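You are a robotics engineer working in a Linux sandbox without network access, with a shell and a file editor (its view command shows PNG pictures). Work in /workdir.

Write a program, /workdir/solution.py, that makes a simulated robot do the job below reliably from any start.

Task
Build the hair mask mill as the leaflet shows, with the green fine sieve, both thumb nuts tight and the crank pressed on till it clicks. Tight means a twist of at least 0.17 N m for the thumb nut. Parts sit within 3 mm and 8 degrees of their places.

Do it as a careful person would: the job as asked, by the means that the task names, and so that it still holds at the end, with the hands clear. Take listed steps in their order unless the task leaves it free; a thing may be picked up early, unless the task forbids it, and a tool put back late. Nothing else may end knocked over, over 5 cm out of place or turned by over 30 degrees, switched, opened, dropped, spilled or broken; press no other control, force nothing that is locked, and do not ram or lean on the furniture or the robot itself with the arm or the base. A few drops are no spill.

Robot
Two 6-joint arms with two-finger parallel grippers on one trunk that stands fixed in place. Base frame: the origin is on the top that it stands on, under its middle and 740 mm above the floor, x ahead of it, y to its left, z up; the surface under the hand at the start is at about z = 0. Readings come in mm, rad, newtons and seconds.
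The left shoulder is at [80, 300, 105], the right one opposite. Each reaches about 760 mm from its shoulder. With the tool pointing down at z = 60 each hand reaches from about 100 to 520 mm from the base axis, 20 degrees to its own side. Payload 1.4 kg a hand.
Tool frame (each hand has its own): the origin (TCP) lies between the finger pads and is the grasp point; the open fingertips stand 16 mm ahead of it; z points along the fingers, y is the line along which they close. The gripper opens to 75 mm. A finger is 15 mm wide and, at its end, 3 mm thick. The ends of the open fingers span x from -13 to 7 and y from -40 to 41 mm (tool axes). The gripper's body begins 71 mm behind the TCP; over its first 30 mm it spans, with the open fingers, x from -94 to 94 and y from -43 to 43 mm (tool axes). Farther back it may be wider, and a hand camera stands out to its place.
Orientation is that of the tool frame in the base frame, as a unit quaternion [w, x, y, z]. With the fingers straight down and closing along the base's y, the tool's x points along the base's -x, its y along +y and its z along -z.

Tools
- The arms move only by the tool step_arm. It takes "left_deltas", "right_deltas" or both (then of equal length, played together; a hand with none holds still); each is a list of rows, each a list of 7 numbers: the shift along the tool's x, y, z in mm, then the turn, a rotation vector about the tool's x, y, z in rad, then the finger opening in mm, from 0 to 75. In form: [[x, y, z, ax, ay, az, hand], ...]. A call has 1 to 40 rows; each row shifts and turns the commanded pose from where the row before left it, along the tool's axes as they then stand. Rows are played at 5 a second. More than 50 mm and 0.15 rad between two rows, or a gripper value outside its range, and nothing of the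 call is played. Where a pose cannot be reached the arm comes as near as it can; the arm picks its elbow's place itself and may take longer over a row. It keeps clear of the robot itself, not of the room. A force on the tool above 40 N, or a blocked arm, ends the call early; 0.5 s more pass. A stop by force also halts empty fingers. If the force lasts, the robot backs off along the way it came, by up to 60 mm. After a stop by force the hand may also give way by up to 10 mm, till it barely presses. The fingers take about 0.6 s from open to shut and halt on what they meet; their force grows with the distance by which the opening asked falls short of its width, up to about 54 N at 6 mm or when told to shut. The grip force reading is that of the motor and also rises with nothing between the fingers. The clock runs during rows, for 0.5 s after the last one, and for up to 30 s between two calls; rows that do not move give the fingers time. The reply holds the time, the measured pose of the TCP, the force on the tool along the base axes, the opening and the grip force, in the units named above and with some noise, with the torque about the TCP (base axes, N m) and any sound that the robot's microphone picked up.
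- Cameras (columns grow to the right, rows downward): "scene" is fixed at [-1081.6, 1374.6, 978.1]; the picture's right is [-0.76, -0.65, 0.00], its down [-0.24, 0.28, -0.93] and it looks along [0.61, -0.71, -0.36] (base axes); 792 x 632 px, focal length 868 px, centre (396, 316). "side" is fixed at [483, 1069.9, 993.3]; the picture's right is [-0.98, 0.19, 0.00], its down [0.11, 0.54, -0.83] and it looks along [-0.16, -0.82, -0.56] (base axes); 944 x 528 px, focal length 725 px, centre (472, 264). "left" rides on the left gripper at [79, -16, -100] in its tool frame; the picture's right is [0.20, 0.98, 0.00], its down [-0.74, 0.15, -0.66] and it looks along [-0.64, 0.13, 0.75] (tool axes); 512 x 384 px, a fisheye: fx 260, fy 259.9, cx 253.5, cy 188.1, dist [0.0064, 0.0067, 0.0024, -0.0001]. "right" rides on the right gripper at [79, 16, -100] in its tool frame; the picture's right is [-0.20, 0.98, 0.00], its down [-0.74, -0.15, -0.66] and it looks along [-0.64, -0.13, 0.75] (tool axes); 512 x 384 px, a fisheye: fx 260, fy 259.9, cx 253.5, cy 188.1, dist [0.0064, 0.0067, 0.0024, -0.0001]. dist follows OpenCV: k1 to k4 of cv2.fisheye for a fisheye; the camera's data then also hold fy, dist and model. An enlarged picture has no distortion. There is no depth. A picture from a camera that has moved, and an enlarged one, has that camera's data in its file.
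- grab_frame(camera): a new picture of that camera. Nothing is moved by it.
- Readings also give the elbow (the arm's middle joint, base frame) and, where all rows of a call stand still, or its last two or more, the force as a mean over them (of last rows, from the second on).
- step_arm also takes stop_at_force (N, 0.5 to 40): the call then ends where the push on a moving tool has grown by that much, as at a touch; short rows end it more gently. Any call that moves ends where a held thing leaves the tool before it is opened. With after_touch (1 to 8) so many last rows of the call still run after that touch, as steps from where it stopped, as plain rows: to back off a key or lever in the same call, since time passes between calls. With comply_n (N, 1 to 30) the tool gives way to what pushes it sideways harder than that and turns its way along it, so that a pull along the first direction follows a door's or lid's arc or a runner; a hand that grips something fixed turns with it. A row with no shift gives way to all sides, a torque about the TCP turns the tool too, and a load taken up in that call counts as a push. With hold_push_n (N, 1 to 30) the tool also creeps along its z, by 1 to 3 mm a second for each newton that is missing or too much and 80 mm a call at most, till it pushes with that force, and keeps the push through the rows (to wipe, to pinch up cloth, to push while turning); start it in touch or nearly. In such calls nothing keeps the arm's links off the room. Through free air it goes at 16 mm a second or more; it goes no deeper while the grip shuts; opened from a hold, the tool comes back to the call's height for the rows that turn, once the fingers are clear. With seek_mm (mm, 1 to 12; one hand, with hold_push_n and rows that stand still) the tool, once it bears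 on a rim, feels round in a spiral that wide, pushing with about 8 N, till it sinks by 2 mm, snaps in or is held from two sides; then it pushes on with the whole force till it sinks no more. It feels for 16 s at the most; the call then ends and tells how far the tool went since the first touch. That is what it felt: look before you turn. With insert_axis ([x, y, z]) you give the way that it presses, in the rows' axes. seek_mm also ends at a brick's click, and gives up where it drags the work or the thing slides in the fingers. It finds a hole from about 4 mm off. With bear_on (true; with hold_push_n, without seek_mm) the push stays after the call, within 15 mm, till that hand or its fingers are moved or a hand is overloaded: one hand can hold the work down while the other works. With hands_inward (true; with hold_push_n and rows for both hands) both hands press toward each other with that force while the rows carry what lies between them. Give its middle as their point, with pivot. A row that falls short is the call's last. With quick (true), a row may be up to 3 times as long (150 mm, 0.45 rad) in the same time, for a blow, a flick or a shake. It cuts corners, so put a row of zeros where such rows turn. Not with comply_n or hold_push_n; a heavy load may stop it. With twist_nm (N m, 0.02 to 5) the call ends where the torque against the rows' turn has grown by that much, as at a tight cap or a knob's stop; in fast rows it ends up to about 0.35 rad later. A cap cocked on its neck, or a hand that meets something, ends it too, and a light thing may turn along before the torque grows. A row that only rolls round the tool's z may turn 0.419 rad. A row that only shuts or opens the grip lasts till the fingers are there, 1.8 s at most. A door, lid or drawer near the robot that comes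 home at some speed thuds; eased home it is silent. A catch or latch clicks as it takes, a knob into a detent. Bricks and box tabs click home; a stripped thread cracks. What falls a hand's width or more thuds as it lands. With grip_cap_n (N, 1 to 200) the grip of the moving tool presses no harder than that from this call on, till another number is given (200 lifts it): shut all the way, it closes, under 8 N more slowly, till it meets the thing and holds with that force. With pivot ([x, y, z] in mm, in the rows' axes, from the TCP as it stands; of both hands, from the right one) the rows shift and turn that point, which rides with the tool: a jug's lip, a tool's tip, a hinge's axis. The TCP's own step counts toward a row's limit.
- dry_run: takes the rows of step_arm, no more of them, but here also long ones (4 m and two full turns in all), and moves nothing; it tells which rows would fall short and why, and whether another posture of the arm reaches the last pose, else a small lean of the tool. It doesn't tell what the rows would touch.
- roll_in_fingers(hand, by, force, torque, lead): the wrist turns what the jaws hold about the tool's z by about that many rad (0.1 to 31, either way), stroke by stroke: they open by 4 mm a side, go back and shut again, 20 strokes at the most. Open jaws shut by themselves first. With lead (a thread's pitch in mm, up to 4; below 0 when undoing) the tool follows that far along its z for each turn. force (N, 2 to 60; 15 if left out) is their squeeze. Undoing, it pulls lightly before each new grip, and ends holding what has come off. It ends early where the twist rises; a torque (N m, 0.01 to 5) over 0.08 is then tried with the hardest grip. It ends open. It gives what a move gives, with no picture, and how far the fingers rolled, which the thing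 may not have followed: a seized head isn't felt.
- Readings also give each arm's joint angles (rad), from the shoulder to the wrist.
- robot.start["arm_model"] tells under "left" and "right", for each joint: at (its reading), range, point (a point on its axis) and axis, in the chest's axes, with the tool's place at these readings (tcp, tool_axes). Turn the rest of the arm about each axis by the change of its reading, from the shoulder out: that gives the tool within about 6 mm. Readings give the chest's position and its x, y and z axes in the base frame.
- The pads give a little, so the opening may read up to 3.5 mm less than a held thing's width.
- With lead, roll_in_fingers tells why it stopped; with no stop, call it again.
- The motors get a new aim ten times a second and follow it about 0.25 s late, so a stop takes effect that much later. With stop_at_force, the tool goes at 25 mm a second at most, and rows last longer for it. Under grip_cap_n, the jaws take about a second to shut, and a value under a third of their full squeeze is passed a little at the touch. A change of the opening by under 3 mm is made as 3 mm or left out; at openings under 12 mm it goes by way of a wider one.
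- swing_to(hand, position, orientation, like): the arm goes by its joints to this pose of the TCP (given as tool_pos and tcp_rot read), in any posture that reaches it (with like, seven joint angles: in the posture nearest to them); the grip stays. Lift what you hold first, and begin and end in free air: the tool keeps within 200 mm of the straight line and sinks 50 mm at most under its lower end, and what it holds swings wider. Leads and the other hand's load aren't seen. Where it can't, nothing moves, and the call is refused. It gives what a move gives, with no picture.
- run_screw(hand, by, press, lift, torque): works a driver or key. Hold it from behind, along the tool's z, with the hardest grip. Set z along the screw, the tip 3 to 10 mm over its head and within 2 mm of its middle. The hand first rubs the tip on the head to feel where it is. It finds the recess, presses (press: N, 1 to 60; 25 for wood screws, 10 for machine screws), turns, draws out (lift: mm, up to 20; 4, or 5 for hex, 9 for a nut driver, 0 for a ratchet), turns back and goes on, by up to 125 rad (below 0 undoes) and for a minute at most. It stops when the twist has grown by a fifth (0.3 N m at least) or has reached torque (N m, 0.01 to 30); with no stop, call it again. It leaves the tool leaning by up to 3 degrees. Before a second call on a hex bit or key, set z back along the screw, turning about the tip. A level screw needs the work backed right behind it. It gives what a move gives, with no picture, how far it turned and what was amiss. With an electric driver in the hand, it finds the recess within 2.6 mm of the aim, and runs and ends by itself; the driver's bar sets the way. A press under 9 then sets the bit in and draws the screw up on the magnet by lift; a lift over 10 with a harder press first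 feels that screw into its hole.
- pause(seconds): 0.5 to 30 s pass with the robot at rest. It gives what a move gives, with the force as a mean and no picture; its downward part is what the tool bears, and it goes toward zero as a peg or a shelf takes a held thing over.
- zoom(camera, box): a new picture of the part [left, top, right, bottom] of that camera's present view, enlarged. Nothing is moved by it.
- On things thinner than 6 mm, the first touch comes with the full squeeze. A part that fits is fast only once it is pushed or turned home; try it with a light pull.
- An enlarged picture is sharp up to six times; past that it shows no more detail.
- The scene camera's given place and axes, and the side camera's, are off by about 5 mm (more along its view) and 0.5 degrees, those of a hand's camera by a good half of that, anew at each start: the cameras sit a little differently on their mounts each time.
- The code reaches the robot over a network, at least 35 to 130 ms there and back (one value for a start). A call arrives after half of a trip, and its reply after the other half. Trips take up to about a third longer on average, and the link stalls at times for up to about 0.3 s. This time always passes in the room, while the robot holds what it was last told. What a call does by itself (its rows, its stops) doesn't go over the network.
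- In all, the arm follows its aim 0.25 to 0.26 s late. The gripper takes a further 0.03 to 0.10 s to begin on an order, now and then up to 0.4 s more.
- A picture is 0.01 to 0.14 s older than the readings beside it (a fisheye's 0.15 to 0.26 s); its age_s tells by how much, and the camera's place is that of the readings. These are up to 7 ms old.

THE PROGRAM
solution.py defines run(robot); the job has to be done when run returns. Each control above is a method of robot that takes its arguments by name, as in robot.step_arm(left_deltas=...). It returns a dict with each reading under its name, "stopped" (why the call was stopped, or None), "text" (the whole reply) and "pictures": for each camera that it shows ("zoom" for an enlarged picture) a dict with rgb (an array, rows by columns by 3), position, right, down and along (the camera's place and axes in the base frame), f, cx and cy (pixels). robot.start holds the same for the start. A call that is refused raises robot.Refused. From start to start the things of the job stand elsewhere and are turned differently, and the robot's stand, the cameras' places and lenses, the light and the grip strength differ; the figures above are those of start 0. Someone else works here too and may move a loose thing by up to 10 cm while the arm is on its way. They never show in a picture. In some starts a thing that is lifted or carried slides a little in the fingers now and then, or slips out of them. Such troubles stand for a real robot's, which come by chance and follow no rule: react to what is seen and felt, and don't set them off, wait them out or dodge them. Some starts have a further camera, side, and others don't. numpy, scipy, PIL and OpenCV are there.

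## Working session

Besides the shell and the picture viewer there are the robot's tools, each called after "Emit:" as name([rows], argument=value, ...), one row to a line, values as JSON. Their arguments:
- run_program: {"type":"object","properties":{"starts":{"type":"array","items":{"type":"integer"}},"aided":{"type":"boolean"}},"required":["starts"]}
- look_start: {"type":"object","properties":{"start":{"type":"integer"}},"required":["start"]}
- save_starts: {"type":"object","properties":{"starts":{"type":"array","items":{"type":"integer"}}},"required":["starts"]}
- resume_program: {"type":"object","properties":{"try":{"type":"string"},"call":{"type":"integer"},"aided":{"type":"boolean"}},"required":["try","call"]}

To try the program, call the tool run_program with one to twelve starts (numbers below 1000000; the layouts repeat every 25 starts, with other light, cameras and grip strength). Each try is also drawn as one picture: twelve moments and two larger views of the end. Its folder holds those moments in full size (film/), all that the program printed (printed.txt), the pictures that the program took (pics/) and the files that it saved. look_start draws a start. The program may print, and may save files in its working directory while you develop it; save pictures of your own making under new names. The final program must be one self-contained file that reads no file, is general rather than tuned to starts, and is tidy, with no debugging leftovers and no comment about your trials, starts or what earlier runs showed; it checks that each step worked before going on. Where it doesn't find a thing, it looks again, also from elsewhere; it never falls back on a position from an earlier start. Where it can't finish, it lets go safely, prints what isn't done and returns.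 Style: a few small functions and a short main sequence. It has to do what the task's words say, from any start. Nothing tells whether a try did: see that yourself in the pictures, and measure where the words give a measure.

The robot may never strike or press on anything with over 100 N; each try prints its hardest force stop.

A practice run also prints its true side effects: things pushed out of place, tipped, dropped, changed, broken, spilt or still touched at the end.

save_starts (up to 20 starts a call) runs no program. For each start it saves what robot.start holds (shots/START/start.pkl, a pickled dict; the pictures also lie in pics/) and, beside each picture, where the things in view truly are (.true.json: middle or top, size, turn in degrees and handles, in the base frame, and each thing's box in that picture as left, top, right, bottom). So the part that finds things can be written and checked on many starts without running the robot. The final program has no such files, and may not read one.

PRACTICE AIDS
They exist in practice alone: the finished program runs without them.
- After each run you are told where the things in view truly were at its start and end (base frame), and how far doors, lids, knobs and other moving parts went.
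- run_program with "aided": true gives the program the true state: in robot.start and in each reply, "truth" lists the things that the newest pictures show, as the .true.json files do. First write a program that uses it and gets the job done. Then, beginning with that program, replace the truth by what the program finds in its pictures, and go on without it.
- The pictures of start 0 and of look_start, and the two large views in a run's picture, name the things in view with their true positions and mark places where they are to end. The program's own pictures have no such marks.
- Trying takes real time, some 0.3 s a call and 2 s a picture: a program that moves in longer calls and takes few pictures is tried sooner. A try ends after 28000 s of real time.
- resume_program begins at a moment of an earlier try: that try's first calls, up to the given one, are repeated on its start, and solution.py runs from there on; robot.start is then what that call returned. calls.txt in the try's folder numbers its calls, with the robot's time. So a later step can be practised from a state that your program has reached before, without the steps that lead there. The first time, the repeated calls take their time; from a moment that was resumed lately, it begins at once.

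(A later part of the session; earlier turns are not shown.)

```bash
cd /workdir && ls && wc -l src/*.py && cat cfg.json && cat src/1_geometry.py src/5_arm.py
```

```text
__pycache__
a.txt
an1.py
b.txt
bak
base.py
build.py
c2.pkl
c2.py
c3.py
c_finger.py
c_parts.py
cal.py
calib.py
cfg.json
ck.py
col.py
d1.py
d2.py
d3.py
d4.py
d5.py
d6.py
dev.py
e1.py
e2.py
e3.py
ed.py
exp.py
g1.py
g2.py
g3.py
g4.pkl
g4.py
g5.py
g6.py
geo.py
h1.py
harness.py
kin.py
lay.py
mont.py
o1.py
o2.py
o3.py
o4.py
o5.py
o6.py
off.py
ov.py
p1.py
p2.py
p3.py
p4.py
p5.py
p6.py
p7.py
pics
r
rig.py
rp.py
runs
sag.py
sc11.pkl
sc12.pkl
sc14.pkl
sc21.pkl
sc22.pkl
sc3.pkl
sc5.pkl
sc9.pkl
sets.py
shots
sm.py
solution.py
src
standfits.pkl
start0
sv11.pkl
sv12.pkl
sv14.pkl
sv21.pkl
sv22.pkl
sv3.pkl
sv5.pkl
sv9.pkl
svy.py
svy2.py
t1.py
t2.py
t3.py
t4.py
t5.py
t6.py
vis.py
  191 src/1_geometry.py
  108 src/2_shapes.py
  142 src/3_camera.py
   47 src/4_filter.py
  255 src/5_arm.py
  229 src/6_scene.py
  220 src/7_planning.py
  331 src/8_skills.py
  104 src/9_main.py
 1627 total
{"exp":1,"overlay":0}
"""Build the hair mask mill with two soft arms, guided by the hand cameras.

Lengths are in mm and angles in rad. A pose is a 4 x 4 matrix.
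"""
import contextlib
import functools
import itertools
from dataclasses import dataclass, replace

import cv2
import numpy as np
from scipy.linalg import block_diag
from scipy.ndimage import binary_erosion, distance_transform_edt, label, map_coordinates
from scipy.spatial import ConvexHull, cKDTree
from scipy.spatial.transform import Rotation

DEG = np.pi / 180
norm = np.linalg.norm


class Trouble(Exception):
    """A step did not work out."""


# ---------------------------------------------------------------- poses

def shift(x=0.0, y=0.0, z=0.0):
    T = np.eye(4)
    T[:3, 3] = x, y, z
    return T


def turn(axis, angle):
    i, j = {"x": (1, 2), "y": (2, 0), "z": (0, 1)}[axis]
    T = np.eye(4)
    T[i, i] = T[j, j] = np.cos(angle)
    T[j, i] = np.sin(angle)
    T[i, j] = -T[j, i]
    return T


def twist(v):
    """The pose of a shift and a rotation vector."""
    T = shift(*v[:3])
    T[:3, :3] = cv2.Rodrigues(np.array(v[3:], float))[0]
    return T


def untwist(T):
    return np.r_[T[:3, 3], Rotation.from_matrix(T[:3, :3]).as_rotvec()]


def about(point, T):
    """A motion T carried out about a point."""
    return shift(*point) @ T @ shift(*-np.array(point))


def inv(T):
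    out = np.eye(4)
    out[:3, :3] = T[:3, :3].T
    out[:3, 3] = -T[:3, 3] @ T[:3, :3]
    return out


def apply(T, points):
    return np.asarray(points, float) @ T[:3, :3].T + T[:3, 3]


def unit(v):
    return v / (norm(v, axis=-1, keepdims=True) + 1e-12)


def slopes(function, x, step=1e-5):
    """The Jacobian of a function at x."""
    y = function(x)
    return np.stack([(function(x + d) - y) / step for d in np.eye(len(x)) * step], -1)


# ---------------------------------------------------------------- shapes
# An edge sample is a row: point, tangent, the normals of its two faces, and whether it is a crease.

class Lathe:
    """A profile of (r, z) corners swept round a point or round a core rectangle."""

    def __init__(self, profile, at=np.eye(4), core=(0, 0), hole=False):
        self.profile, self.core = np.array(profile, float), np.array(core, float)
        self.at, self.hole = at, hole
        self.low = self.profile[:, 1].min()
        cells = np.round((self.profile - [0, self.low]) * 10 + [0, 1]).astype(np.int32)
        self.section = cv2.fillPoly(np.zeros(cells.max(0)[::-1] + 2, np.uint8), [cells], 1)

    def holds(self, points):
        X = apply(inv(self.at), points)
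        r = norm(np.maximum(abs(X[:, :2]) - self.core, 0), axis=1)
        rows, columns = self.section.shape
        return self.section[np.clip((X[:, 2] - self.low) * 10 + 1.5, 0, rows - 1).astype(int),
                            np.minimum(r * 10 + .5, columns - 1).astype(int)] > 0

    def ring(self, angles):
        out = np.c_[np.cos(angles), np.sin(angles), 0 * angles]
        return np.sign(out) * [*self.core, 0], out

    def edges(self):
        up, rows = np.array([0, 0, 1.]), []
        runs = np.roll(self.profile, -1, 0) - self.profile
        faces = unit(runs[:, ::-1] * [1, -1])

        def normal(k, out):
            return out * faces[k, 0] + up * faces[k, 1]

        for k, ((r, z), (dr, dz)) in enumerate(zip(self.profile, runs)):
            if r > 0:
                centre, out = self.ring(midpoints(4 * np.clip(int(r * .8), 1, 16)) * 2 * np.pi)
                for axis, sign in itertools.product((0, 1), (1, -1)):
                    along = np.outer(midpoints(self.core[axis]) * 2 - 1, np.eye(3)[axis] * self.core[axis])
                    side = np.eye(3)[1 - axis] * sign
                    centre = np.r_[centre, along + side * self.core[1 - axis]]
                    out = np.r_[out, along * 0 + side]
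                rows.append(np.c_[centre + out * r + up * z, np.cross(up, out), normal(k - 1, out),
                                  normal(k, out), np.full(len(out), faces[k - 1] @ faces[k] < .75)])
            if abs(faces[k, 0]) > .3 and 2 * r + dr > 0:
                angles = midpoints(48) * 2 * np.pi
                centre, out = self.ring(angles)
                before, after = (normal(k, self.ring(angles + d)[1]) for d in (-np.pi / 48, np.pi / 48))
                for t in midpoints(np.hypot(dr, dz) / 2):
                    rows.append(np.c_[centre + out * (r + t * dr) + up * (z + t * dz),
                                      unit(out * dr + up * dz), before, after, np.zeros(48)])
        E, R = np.concatenate(rows), self.at[:3, :3]
        N = -R if self.hole else R
        return np.c_[apply(self.at, E[:, :3]), E[:, 3:6] @ R.T, E[:, 6:9] @ N.T, E[:, 9:12] @ N.T, E[:, 12]]


class Block:
    """The convex hull of some corners."""
    hole = False

    def __init__(self, corners):
        self.hull = ConvexHull(corners)

    def holds(self, points):
        planes = self.hull.equations
        return (points @ planes[:, :3].T + planes[:, 3] < 0).all(1)

    def edges(self):
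        hull, rows = self.hull, []
        for f, g in ((f, g) for f, others in enumerate(hull.neighbors) for g in others if f < g):
            m, n = hull.equations[[f, g], :3]
            if m @ n < .97:
                a, b = hull.points[np.intersect1d(hull.simplices[f], hull.simplices[g])]
                rows += [np.r_[a + t * (b - a), unit(b - a), m, n, m @ n < .75] for t in midpoints(norm(b - a) / 2)]
        return np.array(rows)


class Shape:
    """Solids and holes, laid over one another in turn."""

    def __init__(self, tinted, *others):
        self.solids = [*tinted, *others]
        self.edges = np.concatenate([solid.edges() for solid in self.solids])
        patch = np.concatenate([solid.edges()[:, :3] for solid in tinted])
        self.patch = patch[ConvexHull(patch).vertices]
        self.points = self.edges[:, :3]
        self.low, self.high = self.points.min(0), self.points.max(0)
        self.middle = self.points.mean(0)
        self.radius = norm(self.points - self.middle, axis=1).max()

    def holds(self, points):
        near = ((points > self.low - .5) & (points < self.high + .5)).all(-1)
        X = points[near]
        inside = np.zeros(len(X), bool)
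        for solid in self.solids:
            inside = inside & ~solid.holds(X) if solid.hole else inside | solid.holds(X)
        near[near] = inside
        return near


def midpoints(count):
    count = int(np.ceil(count))
    return (np.arange(count) + .5) / max(count, 1)


def tube(outer, z0, z1, inner=0):
    return [(inner, z0), (outer, z0), (outer, z1), (inner, z1)]


def pin(r, z0, z1, chamfer):
    return [(0, z0), (r, z0), (r, z1 - chamfer), (r - chamfer, z1), (0, z1)]


def box(xs, ys, zs):
    return list(itertools.product(xs, ys, zs))
# ---------------------------------------------------------------- arms
# Joints: azimuth, shoulder, elbow, wrist pitch, wrist side and roll.

LIMITS = np.array([[-2.58, -1.536, .6, -1.536, -1.535, -2.059], [2.58, 2.059, 3.054, 1.536, 1.535, 2.059]])
FLANGE = turn("y", np.pi / 2) @ shift(44, 0, 166.3)
STIFFNESS = np.array([80, 80, 80, 40, 10, 10]) * 1e3
FRICTION = np.array([.42, 1.1, 1.05, .87, .8, .75]) * DEG
JOINT_ERROR = np.array([1, 1, 1, 3, 2, 2.5]) * DEG
JOINT_PLAY = np.array([.15, .2, .2, .2, .15, .15]) * DEG
BASE_ERROR = spread(8, 4, 4, .4, .6, .5)
MOUNT_ERROR = spread(1.8, 1.8, 4, .25, .25, .25)
SUBSETS = np.array(list(itertools.product((0, 1), repeat=6))[1:])


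def links(side, q):
    """The frames of the upper arm, the forearm, the wrist and the tool."""
    upper = shift(60, 300 * side, 105) @ turn("z", q[0]) @ shift(20) @ turn("y", q[1])
    fore = upper @ shift(z=264) @ turn("y", q[2] - np.pi / 2)
    wrist = fore @ shift(245, 0, 60) @ turn("y", q[3])
    return upper, fore, wrist, wrist @ shift(74) @ turn("z", q[4]) @ turn("x", q[5]) @ FLANGE


def joints(side, tool):
    """The joint angles that put the tool at a pose, or None."""
    flange = tool @ inv(FLANGE)
    x, y, z = flange[:3, 3] - [60, 300 * side, 105]
    azimuth = np.arctan2(y, x)
    M = turn("z", -azimuth) @ flange
    pitch = np.arctan2(-M[2, 0], M[0, 0])
    r, z = np.hypot(x, y) - 20 - 74 * np.cos(pitch), z + 74 * np.sin(pitch)
    forearm = np.hypot(245, 60)
    cosine = (r * r + z * z - 264 ** 2 - forearm ** 2) / (2 * 264 * forearm)
    if abs(cosine) > 1:
        return None
    bend = np.arccos(cosine)
    shoulder = np.arctan2(r, z) - np.arctan2(forearm * np.sin(bend), 264 + forearm * cosine)
    elbow = bend + np.arctan2(60, 245)
    return np.array([azimuth, shoulder, elbow, pitch - shoulder - elbow + np.pi / 2,
                     np.arcsin(np.clip(M[1, 0], -1, 1)), np.arctan2(-M[1, 2], M[1, 1])])


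def leeway(q):
    """How far the joints are from their nearest limit."""
    return -1. if q is None else min((q - LIMITS[0]).min(), (LIMITS[1] - q).min())


def between(a, b, step):
    """Evenly spaced joint angles after a, up to b."""
    count = max(1, int(np.ceil(norm(b - a) / step)))
    return [a + (b - a) * k / count for k in range(1, count + 1)]


class Arm:
    """One arm as its motors see it, with a joint servo that works against the friction."""

    def __init__(self, robot, name, side, belief):
        self.robot, self.name, self.side, self.belief = robot, name, side, belief
        self.errors = np.array([belief.add(e) for e in (JOINT_ERROR, JOINT_PLAY, BASE_ERROR, MOUNT_ERROR)])
        self.slots, self.seen_at = self.errors.ravel(), np.zeros(6)
        self.lag, self.kick = np.array([-FRICTION, FRICTION]), np.full((2, 6), .15 * DEG)
        self.sounds = []
        self.read(robot.start)
        self.opening = min(self.width, 75.)
        start = robot.start["pictures"][name]
        camera = shift(*start["position"])
        camera[:3, :3] = Rotation.from_matrix(np.c_[start["right"], start["down"], start["along"]]).as_matrix()
        self.mount, self.lens = inv(self.tool(self.q)) @ camera, Picture(start, self)
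        self.reset_aim()

    def tool(self, q):
        """Where the motors believe the tool to be."""
        return links(self.side, q)[3]

    def base(self, x):
        return about((60, 300 * self.side, 0), twist(x[self.errors[2]]))

    def frames(self, x, q):
        """Where the links truly are at these readings."""
        return self.base(x) @ links(self.side, q + x[self.errors[0]] + x[self.errors[1]])

    def pose(self, x=None, q=None):
        return self.frames(self.belief.x if x is None else x, self.q if q is None else q)[3]

    def camera(self, x, q=None):
        return self.pose(x, q) @ self.mount @ twist(x[self.errors[3]])

    def reading(self, tool):
        """The readings at which the tool truly has a pose, or None."""
        x = self.belief.x
        q = joints(self.side, inv(self.base(x)) @ tool)
        return None if q is None else q - x[self.errors[0]] - x[self.errors[1]]

    def reach(self, tool):
        """Like reading, but the tool leans outward where the wrist cannot bend or the elbow cannot stretch enough."""
        axis = unit(np.cross(tool[:3, 3] - [60, 300 * self.side, 0], [0, 0, 1]))

        def leaning(angle):
            q = self.reading(about(tool[:3, 3], twist([0, 0, 0, *axis * angle])) @ tool)
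            return q, q is not None and min(q[2] - LIMITS[0, 2], LIMITS[1, 3] - q[3]) > 1.5 * DEG

        (q, enough), low, high = leaning(0), 0, 32 * DEG
        if not enough:
            while high - low > .3 * DEG:
                middle = (low + high) / 2
                low, high = (low, middle) if leaning(middle)[1] else (middle, high)
            q = leaning(high)[0]
        return q if leeway(q) > 0 else None

    def drift(self, q):
        """What is known of the joints' play fades as they move."""
        self.belief.fade(self.errors[1], np.exp(-np.sqrt(norm(q - self.seen_at)) * 1.5), JOINT_PLAY)
        self.seen_at = q

    def read(self, reply):
        """Take the joint angles from the readings; the tool's position is the finest of them."""
        T = shift(*reply[self.name + "_tool_pos"])
        T[:3, :3] = Rotation.from_quat(np.roll(reply[self.name + "_tcp_rot"], -1)).as_matrix()
        self.angles = list(reply[self.name + "_joint angles"])
        q = (np.delete(self.angles, 2) - [0, 0, 0, 0, np.pi / 2, 0]) * [-self.side, 1, 1, 1, self.side, -self.side]
        weight = np.array([1, 1, 1, .01, .01, .01]) ** -1. * 10
        J = slopes(lambda v: untwist(inv(T) @ self.tool(v)) * weight, q)
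        self.q = q - np.linalg.solve(J.T @ J + 1e6 * np.eye(6), J.T @ (untwist(inv(T) @ self.tool(q)) * weight))
        self.width = reply[self.name + "_gripper_width"]
        self.sounds += [str(reply["heard"])] if "heard" in reply else []
        self.drift(self.q)

    def reset_aim(self, *retreats):
        """Aim in absolute terms at the first retreat that is accepted, or stay; rows only count from the last aim."""
        for q in (*retreats, self.q):
            self.aim = np.clip(q, LIMITS[0] + DEG, LIMITS[1] - DEG)
            T = self.tool(self.aim)
            orientation = np.roll(Rotation.from_matrix(T[:3, :3]).as_quat(), 1).tolist()
            with contextlib.suppress(self.robot.Refused):
                return self.read(self.robot.swing_to(hand=self.name, position=T[:3, 3].tolist(),
                                                     orientation=orientation, like=self.angles))

    def rows(self, path, opening):
        return [[*untwist(inv(self.tool(a)) @ self.tool(b)).tolist(), opening] for a, b in zip(path, path[1:])]

    def allows(self, corners, opening):
        """Whether the robot would let the arm go through some joint angles without meeting itself."""
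        corners = [self.aim, *np.clip(corners, LIMITS[0] + DEG, LIMITS[1] - DEG)]
        step = max(.08, norm(np.diff(corners, axis=0), axis=1).sum() / (40 - len(corners)))
        path = [self.aim] + [q for a, b in zip(corners, corners[1:]) for q in between(a, b, step)]
        with contextlib.suppress(self.robot.Refused):
            return "fall short" not in self.robot.dry_run(**{self.name + "_deltas": self.rows(path, float(opening))})["text"]
        return True

    def send(self, aims, opening=None, **options):
        """Play joint aims, one to a row."""
        self.opening = self.opening if opening is None else float(np.clip(opening, 0, 75))
        path = [self.aim]
        for aim in np.clip(aims, LIMITS[0] + .2 * DEG, LIMITS[1] - .2 * DEG):
            row = self.rows([path[-1], aim], 0)[0]
            path += between(path[-1], aim, norm(aim - path[-1]) / max(norm(row[:3]) / 45, norm(row[3:]) / .14, .5) + 1e-9)
        for k in range(0, len(path) - 1, 40):
            reply = self.robot.step_arm(**{self.name + "_deltas": self.rows(path[k:k + 41], self.opening)}, **options)
            self.read(reply)
            self.aim = path[k:k + 41][-1]
            stopped = reply["stopped"] or "out of reach" in reply["text"] and "out of reach"
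            if stopped:
                self.reset_aim(*path[:norm(path - self.q, axis=1).argmin()][-2:-5:-1])
                raise Trouble(f"the {self.name} arm was stopped: {stopped}")

    def lead(self, motion, least=.1 * DEG):
        """How far the aim has to be ahead of each joint for a motion; the middle of its play for none."""
        return np.where(motion > least, self.lag[1], np.where(motion < -least, self.lag[0], self.lag.mean(0)))

    def follow(self, corners, opening=None, speed=.13, ease=.012, learn=True, **options):
        """Move through a list of joint angles, ease off at the end, and learn how far each joint trails."""
        if any(q is None for q in corners):
            raise Trouble(f"the {self.name} arm cannot reach that far")
        corners = np.array([self.q, *corners])
        marks = np.r_[0, np.cumsum(norm(np.diff(corners, axis=0), axis=1))]
        left = [0., ease]
        while left[-1] < marks[-1]:
            left.append(left[-1] + min(speed, ease + .6 * left[-1]))
        path = np.array([np.interp(marks[-1] - np.array(left[::-1]), marks, column) for column in corners.T]).T
        heading, aims = np.zeros(6), []
        for k in range(1, len(path)):
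            ahead = path[min(k + 2, len(path) - 1)] - path[k - 1]
            heading = np.where(abs(ahead) > .1 * DEG, ahead, heading)
            aims.append(path[k] + self.lead(heading))
        self.send(aims + aims[-1:], opening, **options)
        if learn:
            short = np.clip(path[-1] - self.q, -.5 * DEG, .5 * DEG) * (heading != 0)
            self.lag += np.where([heading < 0, heading > 0], .5, .2) * short

    def glide(self, *tools, **options):
        """Move the tool slowly along straight lines."""
        path = []
        for a, b in zip((self.pose(), *tools), tools):
            step = untwist(inv(a) @ b)
            count = int(max(norm(step[:3]) / 12, norm(step[3:]) / .1)) + 1
            path += [self.reach(a @ twist(step * k / count)) for k in range(1, count + 1)]
        self.follow(path, **{"speed": .05, **options})

    def rise(self, height):
        """Lift the tool straight up by a height, or as far as it goes."""
        tops = [shift(z=z) @ self.pose() for z in np.arange(height, 0, -5)]
        self.glide(*[top for top in tops if self.reach(top) is not None][:1])

    def nudge(self, step):
        """Move some joints a little with a short pulse; the friction then holds them."""
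        goal, ways = self.q + step, np.array([step < 0, step > 0])
        pulse = goal + self.lead(step, 0) + np.sign(step) * (self.kick * ways).sum(0)
        self.send([pulse, pulse, goal + self.lag.mean(0)])
        self.kick += ways * .6 * np.clip(np.sign(step) * (goal - self.q), -.4 * DEG, .4 * DEG)

    def error(self, q, goal, nose, weights):
        """How far a point that rides with the tool, and the tool's turn, are from where a goal pose has them."""
        T = self.pose(None, q)
        return np.r_[apply(T - goal, nose), untwist(T @ inv(goal))[3:]] * weights

    def miss(self, *target):
        return norm(self.error(self.q, *target))

    def settle(self, goal, nose, weights, tolerance):
        """Nudge the joints towards a goal pose, as few at a time as will do, since each one scatters."""
        for _ in range(16):
            miss = self.error(self.q, goal, nose, weights)
            if norm(miss) < tolerance:
                break
            J = slopes(lambda q: self.error(q, goal, nose, weights), self.q)
            steps = [-np.linalg.solve(M.T @ M + 400 * np.eye(6), M.T @ miss) for M in J * SUBSETS[:, None]]
            self.nudge(min(steps, key=lambda step: norm(miss + J @ step) ** 2 + norm(J * (step != 0) * .12 * DEG) ** 2
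                           + 1e3 * (leeway(self.q + step) < min(DEG, leeway(self.q)))))

    def press(self, force):
        """Push straight down through the give of the joints."""
        J = slopes(lambda q: untwist(self.pose(None, q) @ inv(self.pose())), self.q)
        J[:3] = slopes(lambda q: self.pose(None, q)[:3, 3], self.q)
        aim = self.q - J[2] * force / STIFFNESS + self.lead(np.linalg.solve(J, -np.eye(6)[2] * 2))
        self.send(between(self.aim, aim, .015) + [aim] * 2)

    def relax(self):
        """Aim at where the joints are."""
        self.send(between(self.aim, self.q + self.lag.mean(0), .04))

    def grip(self, opening, **options):
        """Move the fingers while the joints stay where they are."""
        self.relax()
        self.send([self.aim] * 2, opening, **options)

    def picture(self, points=None):
        """A plain picture, or an enlarged one round some points."""
        if points is None:
            return Picture(self.robot.grab_frame(camera=self.name)["pictures"][self.name], self)
        pixels = self.lens.project(apply(inv(self.camera(self.belief.x)), points))
        half = np.clip(np.ptp(pixels, axis=0).max() / 2 + 14, 44, 150)
        centre = np.clip((pixels.min(0) + pixels.max(0)) / 2, half, self.lens.size - half)
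        return self.zoom(np.r_[centre - half, centre + half])

    def zoom(self, frame):
        return Picture(self.robot.zoom(camera=self.name, box=[int(v) for v in frame])["pictures"]["zoom"], self)
```

```bash
cd /workdir && cat src/8_skills.py src/9_main.py
```

```text
# ---------------------------------------------------------------- moving and looking

VIEWS = np.array([[-.05, -.24, 1.72, 1.37, .66, .82], [.82, .1, 1.07, 1.3, .45, 1.46], [.71, -.02, 1.78, .41, .46, 1.89],
                  [-.14, -.06, 1.73, 1.24, .58, 1.93], [.42, -.36, 1.98, 1.38, .56, 1.92],
                  [.16, -.81, 2.09, 1.08, -.49, 1.7], [.38, -.18, 1.92, 1.39, -.81, -1.7]])
WORKPLACE = np.array([300., -100, 0])
FREE, EMPTY = 1e3, 2.5
NUDGED = spread(4, 4, .2, .15, .15, 6)
PITCH, NUT_OPENING = 1., 33
TIGHT = 250  # N mm
SLID = spread(2.5, 2.5, 2.5, 5, 5, 5)
PROBES = [(0, 0), (0, 0), (1.7, 0), (-1.7, 0), (0, 1.7), (0, -1.7)]


def park(scene, arm):
    if norm(arm.q - PARKED) > .1:
        arm.follow(Space(scene, arm).route(PARKED, arm.opening))


def travel(scene, arm, goal, opening=None):
    """Go through free air to some joint angles, after the other arm has made room."""
    if goal is None:
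        raise Trouble(f"the {arm.name} arm cannot reach that far")
    park(scene, scene.arms[arm is scene.arms[0]])
    arm.follow(Space(scene, arm).route(goal, max(arm.opening, opening or 0)), opening)


def admissible(scene, part, hold):
    """Whether the robot would let an arm come down to a hold and stir there without meeting itself."""
    arm, tool = hold.arm, hold.pose @ hold.grip.tool
    park(scene, scene.arms[arm is scene.arms[0]])
    top, q = (arm.reach(shift(z=z) @ tool) for z in (headroom(part, hold.pose, hold.grip), 0))
    stirs = q + 1.5 * DEG * np.r_[np.eye(6)[:4], -np.eye(6)[:4]]
    return arm.allows([*(np.r_[a[0], PARKED[1:4], a[4:]] for a in (arm.q, q)), top, *stirs], hold.grip.opening)


def choose(scene, part):
    """The best plan for a part that the robot admits, or None."""
    for _ in range(40):
        holds = plan(scene, part)
        barred = [hold for hold in holds or () if not admissible(scene, part, hold)]
        if not barred:
            return holds
        scene.shunned += [(hold.arm, hold.pose @ hold.grip.tool, 10) for hold in barred]


def views(scene):
    return [(arm, view * [-arm.side, 1, 1, 1, -arm.side, -arm.side]) for arm in scene.arms for view in VIEWS]


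def survey(scene):
    """Find all parts and map the room."""
    pictures = []
    for arm in scene.arms[::-1]:
        arm.follow([arm.q - .35 * SHOULDER, RAISED])
        scene.meet_fingers(arm.zoom([150, 110, 370, 260]))
    for arm in scene.arms:
        for view in (view for other, view in views(scene) if other is arm):
            arm.follow([view], 0)
            pictures.append(arm.picture())
        arm.follow([PARKED])
    scene.balance(pictures)
    for part in scene.parts:
        scene.find(part, pictures)
    scene.carve(pictures)


def search(scene, part, near):
    """Look for a part from one viewpoint after another, those that show a place best first."""
    def remoteness(entry):
        X = apply(inv(entry[0].camera(scene.belief.x, entry[1])), near)
        return norm(X) * (1 + 2 * (1 - unit(X)[2])) + 150 * (norm(entry[0].q - PARKED) < .1)

    pictures = []
    for arm, view in sorted(views(scene), key=remoteness):
        travel(scene, arm, view, 0)
        pictures.append(arm.picture())
        if len(pictures) in (2, 4, 8, 14) and scene.find(part, pictures):
            return scene.carve(pictures)
    raise Trouble(f"the {part.kind.name} was not found")


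def look(arm, part, *more):
    """A plain picture, and one enlarged round a part and some more points."""
    return [arm.picture(), arm.picture(np.vstack([apply(part.pose(), part.shape.points), *more]))]


def spot(scene, arm, part):
    """Look closely at a part that is to be picked up, and give up if it is not where it was."""
    before, pictures = part.pose(), look(arm, part)
    if len(part.kind.rests) > 1 or not scene.observe(part, pictures, jump=NUDGED):
        scene.find(part, pictures)
    if part.place is None or part.gap(part.pose(), before) > 15:
        raise Trouble(f"the {part.kind.name} is not where it was")


# ---------------------------------------------------------------- handling

def gripping(part, hold, rise=0.):
    """The tool's pose for a hold on a part where it is now, or straight over it."""
    return shift(z=rise) @ part.twin(part.pose(), hold.pose) @ hold.grip.tool


def grasp(scene, part, hold):
    """Sink the open fingers round a part and shut them."""
    arm, grip = hold.arm, hold.grip
    arm.glide(gripping(part, hold))
    arm.settle(gripping(part, hold), [0, 0, FINGERTIP - 4], np.array([1, 1, 1, 25, 25, 25]), 1.5)
    arm.grip(0, grip_cap_n=part.kind.squeeze)
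    if not -4.5 < arm.width - grip.width < 2.5:
        raise Trouble(f"the fingers missed the {part.kind.name}")
    held, arm.sounds = inv(part.pose()) @ gripping(part, hold), []
    part.hand_over(arm, spread(.7, 2, .7, 2, 2, 2))
    scene.belief.insist(lambda x: inv(arm.pose(x)) @ part.pose(x) @ held, part.slots, spread(FREE, .3, FREE, .7, FREE, .7))


def pick(scene, part, hold):
    """Take a part from the table."""
    arm, rise = hold.arm, headroom(part, hold.pose, hold.grip)
    travel(scene, arm, arm.reach(gripping(part, hold, rise)), hold.grip.opening)
    spot(scene, arm, part)
    arm.glide(gripping(part, hold, rise - 5), gripping(part, hold, 6))
    if not scene.observe(part, look(arm, part), jump=NUDGED):
        raise Trouble(f"the {part.kind.name} is no longer between the fingers")
    grasp(scene, part, hold)
    arm.rise(20)
    watch(scene, part, look(arm, part))


def watch(scene, part, pictures):
    """See how a part sits in the fingers."""
    if part.parent.width < EMPTY:
        raise Trouble(f"the {part.kind.name} has slipped out of the fingers")
    scene.belief.loosen(part.own, spread(.15, .05, .15, .1, .4, .1))
    scene.observe(part, pictures, jump=SLID) or scene.observe(part, pictures, jump=3 * SLID)


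def watch_stand(scene, pictures):
    """See where the stand is, by itself and by what is on it."""
    if not any([scene.observe(part, pictures, jump=NUDGED if part is scene.stand else None) for part in scene.mounted()]):
        scene.find(scene.stand, pictures)
        raise Trouble("the stand is not where it was")


def carrying(part, pose):
    """The tool's pose that brings a held part to a pose."""
    return pose @ inv(part.pose()) @ part.parent.pose()


def let_go(part, hold, parent, sigmas):
    """Open the fingers and rise clear of the part."""
    arm = hold.arm
    arm.grip(hold.grip.opening)
    part.hand_over(parent, sigmas)
    arm.rise(headroom(part, hold.pose, hold.grip))


def set_down(scene, part, hold):
    """Put a held part on the table."""
    arm = hold.arm
    pose = matching(part, hold.pose, hold)
    travel(scene, arm, arm.reach(carrying(part, shift(z=25) @ pose)))
    watch(scene, part, look(arm, part))
    arm.glide(carrying(part, shift(z=-2) @ pose))
    let_go(part, hold, None, NUDGED)
    pose = part.pose() @ inv(hold.grip.tilt) if upright(pose) and hold.grip.tilt is not None else part.pose()
    rest = resting(part, pose)
    pose = pose @ inv(rest)
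    part.put(None, shift(*pose[:2, 3]) @ turn("z", np.arctan2(pose[1, 0], pose[0, 0])) @ rest, ON_TABLE)


def matching(part, pose, hold):
    """Of the poses that look the same as a pose, the one that has the tool as planned."""
    return part.twin(pose, hold.pose @ hold.grip.tool @ inv(hold.arm.pose()) @ part.pose())


def line_up(scene, part, hold, mouth, guide, tolerance, probe):
    """Bring a held part just over a mouth, so that the shoulder alone can sink it in. Gives that way down."""
    arm, stand = hold.arm, scene.stand
    for attempt in range(6):
        pictures = look(arm, part, apply(over_seat(scene, part, hold, mouth), part.shape.points))
        watch(scene, part, pictures)
        watch_stand(scene, pictures)
        pose = over_seat(scene, part, hold, mouth)
        if guide is not stand:
            axis = guide.pose()
            pose[:2, 3] = apply(axis, [0, 0, pose[2, 3] - axis[2, 3]])[:2]
        q, nose = arm.reach(carrying(part, shift(*probe) @ pose)), (inv(arm.pose()) @ part.pose())[:3, 3]
        if q is None:
            raise Trouble(f"the {part.kind.name} cannot be brought to its seat")
        down = SHOULDER / norm(pose[:2, 3] - arm.frames(scene.belief.x, q)[0, :2, 3])
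        goal = arm.pose(None, q - HOVER * down)
        weights = np.array([1, 1, .3, 12, 12, {0: 5, 2: 50}.get(part.kind.folds, 15)])
        if arm.miss(goal, nose, weights) < tolerance * (1.3 + .15 * attempt):
            break
        if arm.miss(goal, nose, weights) > 3:
            arm.glide(goal)
        arm.settle(goal, nose, weights, tolerance)
    return down


def over_seat(scene, part, hold, rise):
    """A held part's pose at a height over its seat."""
    return matching(part, scene.stand.pose() @ shift(z=rise) @ hold.seat, hold)


def height(scene, part, seat):
    """How far a part is above its seat."""
    return (inv(scene.stand.pose() @ seat) @ part.pose())[2, 3]


def thread(scene, part, hold, mouth, guide, tolerance):
    """Lower a held part through a mouth; where it catches on the rim, lift it and try anew, then a little aside."""
    arm, depth = hold.arm, min(mouth - part.kind.proud + 1, 8)
    for probe in PROBES:
        down = line_up(scene, part, hold, mouth, guide, tolerance, probe)
        goal = arm.q + down * (height(scene, part, hold.seat) - mouth + depth)
        arm.follow([goal], speed=.02, learn=False)
        if (goal - arm.q) @ SHOULDER > .3 * DEG:
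            arm.nudge((goal - arm.q) * SHOULDER)
        pictures = look(arm, part)
        watch(scene, part, pictures)
        watch_stand(scene, pictures)
        if height(scene, part, hold.seat) < mouth - 2.5:
            return
        arm.follow([arm.q - down * (HOVER + 2)], learn=False)
    raise Trouble(f"the {part.kind.name} does not go on")


def fit_on(scene, part, hold):
    """Bring a held part over the stand and in through its mouths."""
    arm, entry = hold.arm, max(part.kind.mouths[0][0], 125 - hold.seat[2, 3]) + 15
    travel(scene, arm, arm.reach(carrying(part, over_seat(scene, part, hold, entry))))
    pictures = look(arm, part, apply(scene.stand.pose(), box((-POST_X, POST_X), [0], [STUD_TOP])))
    watch(scene, part, pictures)
    watch_stand(scene, pictures)
    for mouth, name, tolerance in part.kind.mouths:
        arm.glide(carrying(part, over_seat(scene, part, hold, mouth + HOVER + 2)))
        thread(scene, part, hold, mouth, next(other for other in scene.parts if other.kind.name == name), tolerance)


def lower_home(scene, part, hold):
    """Lower a part that is on its guide the rest of the way, and let it go."""
    arm = hold.arm

    def left():
        return height(scene, part, hold.seat) - part.kind.proud

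    if left() > 1:
        pose = over_seat(scene, part, hold, 0)
        pose[:3, 3] = part.pose()[:3, 3] - [0, 0, left() + 1]
        arm.glide(carrying(part, pose), speed=.03, learn=False)
    if part.kind.snaps:
        return press_home(scene, part, hold)
    if left() > 4:
        arm.press(6)
    if left() > 4:
        raise Trouble(f"the {part.kind.name} does not go down")
    let_go(part, hold, scene.stand, NUDGED)
    if not seated(scene, arm, part, hold.seat):
        raise Trouble(f"the {part.kind.name} does not sit on its seat")


def press_home(scene, part, hold):
    """Press a held part on, harder and harder, until it clicks, and let it go."""
    for force in (7, 13, 18, 23, 28, 32):
        hold.arm.press(force)
        if any("snap" in sound or "click" in sound for sound in hold.arm.sounds):
            let_go(part, hold, scene.stand, NUDGED)
            if not seated(scene, hold.arm, part, hold.seat):
                print(f"The {part.kind.name} has clicked, but was not seen to sit straight.")
            return
    hold.arm.relax()
    raise Trouble(f"the {part.kind.name} does not click")


def seated(scene, arm, part, seat):
    """Look whether a part sits on its seat, or as far above it as it goes by itself."""
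    proud = part.kind.proud
    place = part.twin(shift(z=proud) @ seat, inv(scene.stand.pose()) @ part.pose())
    part.put(scene.stand, place, spread(1.1, 1.1, .3 + .2 * proud, .6, .6, 3))
    scene.belief.loosen(scene.stand.own, spread(.7, .7, 0, 0, 0, .5))
    pictures = look(arm, part)
    for other in scene.mounted():
        if other is not part:
            scene.observe(other, pictures, jump=NUDGED if other is scene.stand else None)
    seen = scene.observe(part, pictures, jump=SLID, doubt=.12, least=part.kind.faintest)
    off = untwist(inv(part.twin(scene.stand.pose() @ place, part.pose())) @ part.pose())
    return seen and off[2] < 2 and norm(off[3:]) < (7 + proud) * DEG


def stroke(arm, path, firm):
    """Turn a nut along a path; with a firm grip, feel its resistance as it goes. Tells how often it was that of a tight nut."""
    arm.grip(0, grip_cap_n=48 if firm else 22)
    if abs(arm.width - THUMB_NUT.grips[0].width) > 2:
        raise Trouble("the fingers missed the thumb nut")
    felt, leg = 0, 2 if firm else len(path)
    for k in range(0, len(path) - 1, leg):
        *_, before, end = path[k:k + leg + 1]
        arm.follow(path[k + 1:k + leg + 1], ease=.05 if firm else .1, learn=False)
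        felt += firm and STIFFNESS @ ((end - arm.q) * (end - before)) / HEADING_STEP > TIGHT
        if felt > 1:
            break
    arm.grip(NUT_OPENING)
    return felt


def tighten(scene, nut, seat, hold, headings):
    """Run a nut down its stud, stroke by stroke, until it sits on the bar and resists a firm twist."""
    arm, drop = hold.arm, PITCH * np.ptp(headings) / (2 * np.pi)

    def tool(heading, rise=0.):
        return shift(*nut.pose()[:3, 3]) @ shift(z=rise) @ turn("z", heading) @ hold.grip.tool

    def measure():
        scene.belief.loosen(nut.own, spread(.05, .05, .2, .1, .1, 0))
        watch_stand(scene, look(arm, nut))
        return height(scene, nut, seat)

    travel(scene, arm, arm.reach(tool(headings[0], 26)), NUT_OPENING)
    left = min(measure(), nut.kind.proud)
    arm.glide(tool(headings[0], 20), tool(headings[0]))
    for count in range(int(2 * nut.kind.proud / drop)):
        seen = measure()
        arm.settle(tool(headings[0]), [0, 0, FINGERTIP - 4], np.array([1, 1, .7, 10, 10, 2]), 1.5)
        path = [arm.reading(tool(a, z - .3)) for a, z in zip(headings, np.linspace(0, -drop, len(headings)))]
        if stroke(arm, path, left - count * drop < drop + .3 and seen < drop + 1.3) > 1:
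            return
        nut.place = shift(z=-np.clip(seen, 0, drop)) @ nut.place
        arm.follow([arm.reading(tool(a)) for a in headings[::-1]], ease=.04)
    raise Trouble("the thumb nut does not get tight")
# ---------------------------------------------------------------- the job

def retry(step, *arguments):
    """Carry out a step, up to three times."""
    for left in (2, 1, 0):
        try:
            return step(*arguments)
        except Trouble as trouble:
            if not left:
                raise
            print(f"Trying again: {trouble}.")


def recover(scene, part, first, second):
    """After a mishap, get the part back to where it was picked, or note that it is lost, and free the hand."""
    arm = first.arm
    if part.parent is scene.stand:
        with contextlib.suppress(Trouble):
            grasp(scene, part, second)
    if part.parent is arm and arm.width > EMPTY:
        arm.rise(45)
        return set_down(scene, part, first)
    if part.parent is not None:
        part.parent = part.place = None
    with contextlib.suppress(Trouble):
        arm.grip(first.grip.opening)
        arm.rise(45)


def move(scene, part, first, second):
    """Pick a part and put it on a seat or on the table. Tells whether it sits on a seat."""
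    hold = first
    try:
        pick(scene, part, first)
        hold = second
        if second.seat is None:
            set_down(scene, part, second)
        else:
            fit_on(scene, part, second)
            lower_home(scene, part, second)
        return second.seat is not None
    except Trouble as trouble:
        print(f"Trying again: {trouble}.")
        if hold.arm.width > EMPTY or part.parent is None:
            scene.shunned.append((hold.arm, hold.pose @ hold.grip.tool, 8))
        retry(recover, scene, part, first, second)
        return False


def mount(scene, part):
    """Bring a part to a seat on the stand, if need be by way of other places on the table. Gives the seat."""
    near = WORKPLACE
    for _ in range(12):
        for thing in (scene.stand, part):
            if thing.place is None:
                retry(search, scene, thing, near)
        near, holds = part.pose()[:3, 3], choose(scene, part)
        if holds is None:
            part.place = None
        elif move(scene, part, *holds):
            return holds[1].seat
    raise Trouble(f"the {part.kind.name} could not be fitted")


def fasten(scene, nut, seat):
    """Tighten a nut; after a mishap the hand comes off it again."""
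    if scene.stand.place is None:
        search(scene, scene.stand, WORKPLACE)
    hold, headings = longest_stroke(scene, nut)
    try:
        tighten(scene, nut, seat, hold, headings)
    finally:
        hold.arm.grip(NUT_OPENING)
        hold.arm.rise(26)


def withdraw(scene, arm):
    """Put down what a hand still holds, and park it."""
    for part in scene.known():
        if part.parent is arm:
            with contextlib.suppress(Trouble):
                arm.glide(shift(z=-apply(part.pose(), part.shape.points)[:, 2].min()) @ arm.pose(), stop_at_force=15)
            arm.grip(arm.width + 15)
            part.hand_over(None, NUDGED)
            arm.rise(60)
    park(scene, arm)


def run(robot):
    scene = Scene(robot)
    todo = scene.parts[1:]
    try:
        retry(survey, scene)
        while todo:
            seat = mount(scene, todo[0])
            if todo[0].kind is THUMB_NUT:
                retry(fasten, scene, todo[0], seat)
            todo.pop(0)
    except (Trouble, robot.Refused) as trouble:
        print(f"Stopped: {trouble}.")
    for arm in scene.arms:
        with contextlib.suppress(Trouble):
            retry(withdraw, scene, arm)
    print(f"Not done: {', '.join(part.kind.name for part in todo)}." if todo else "The mill is built.")
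```

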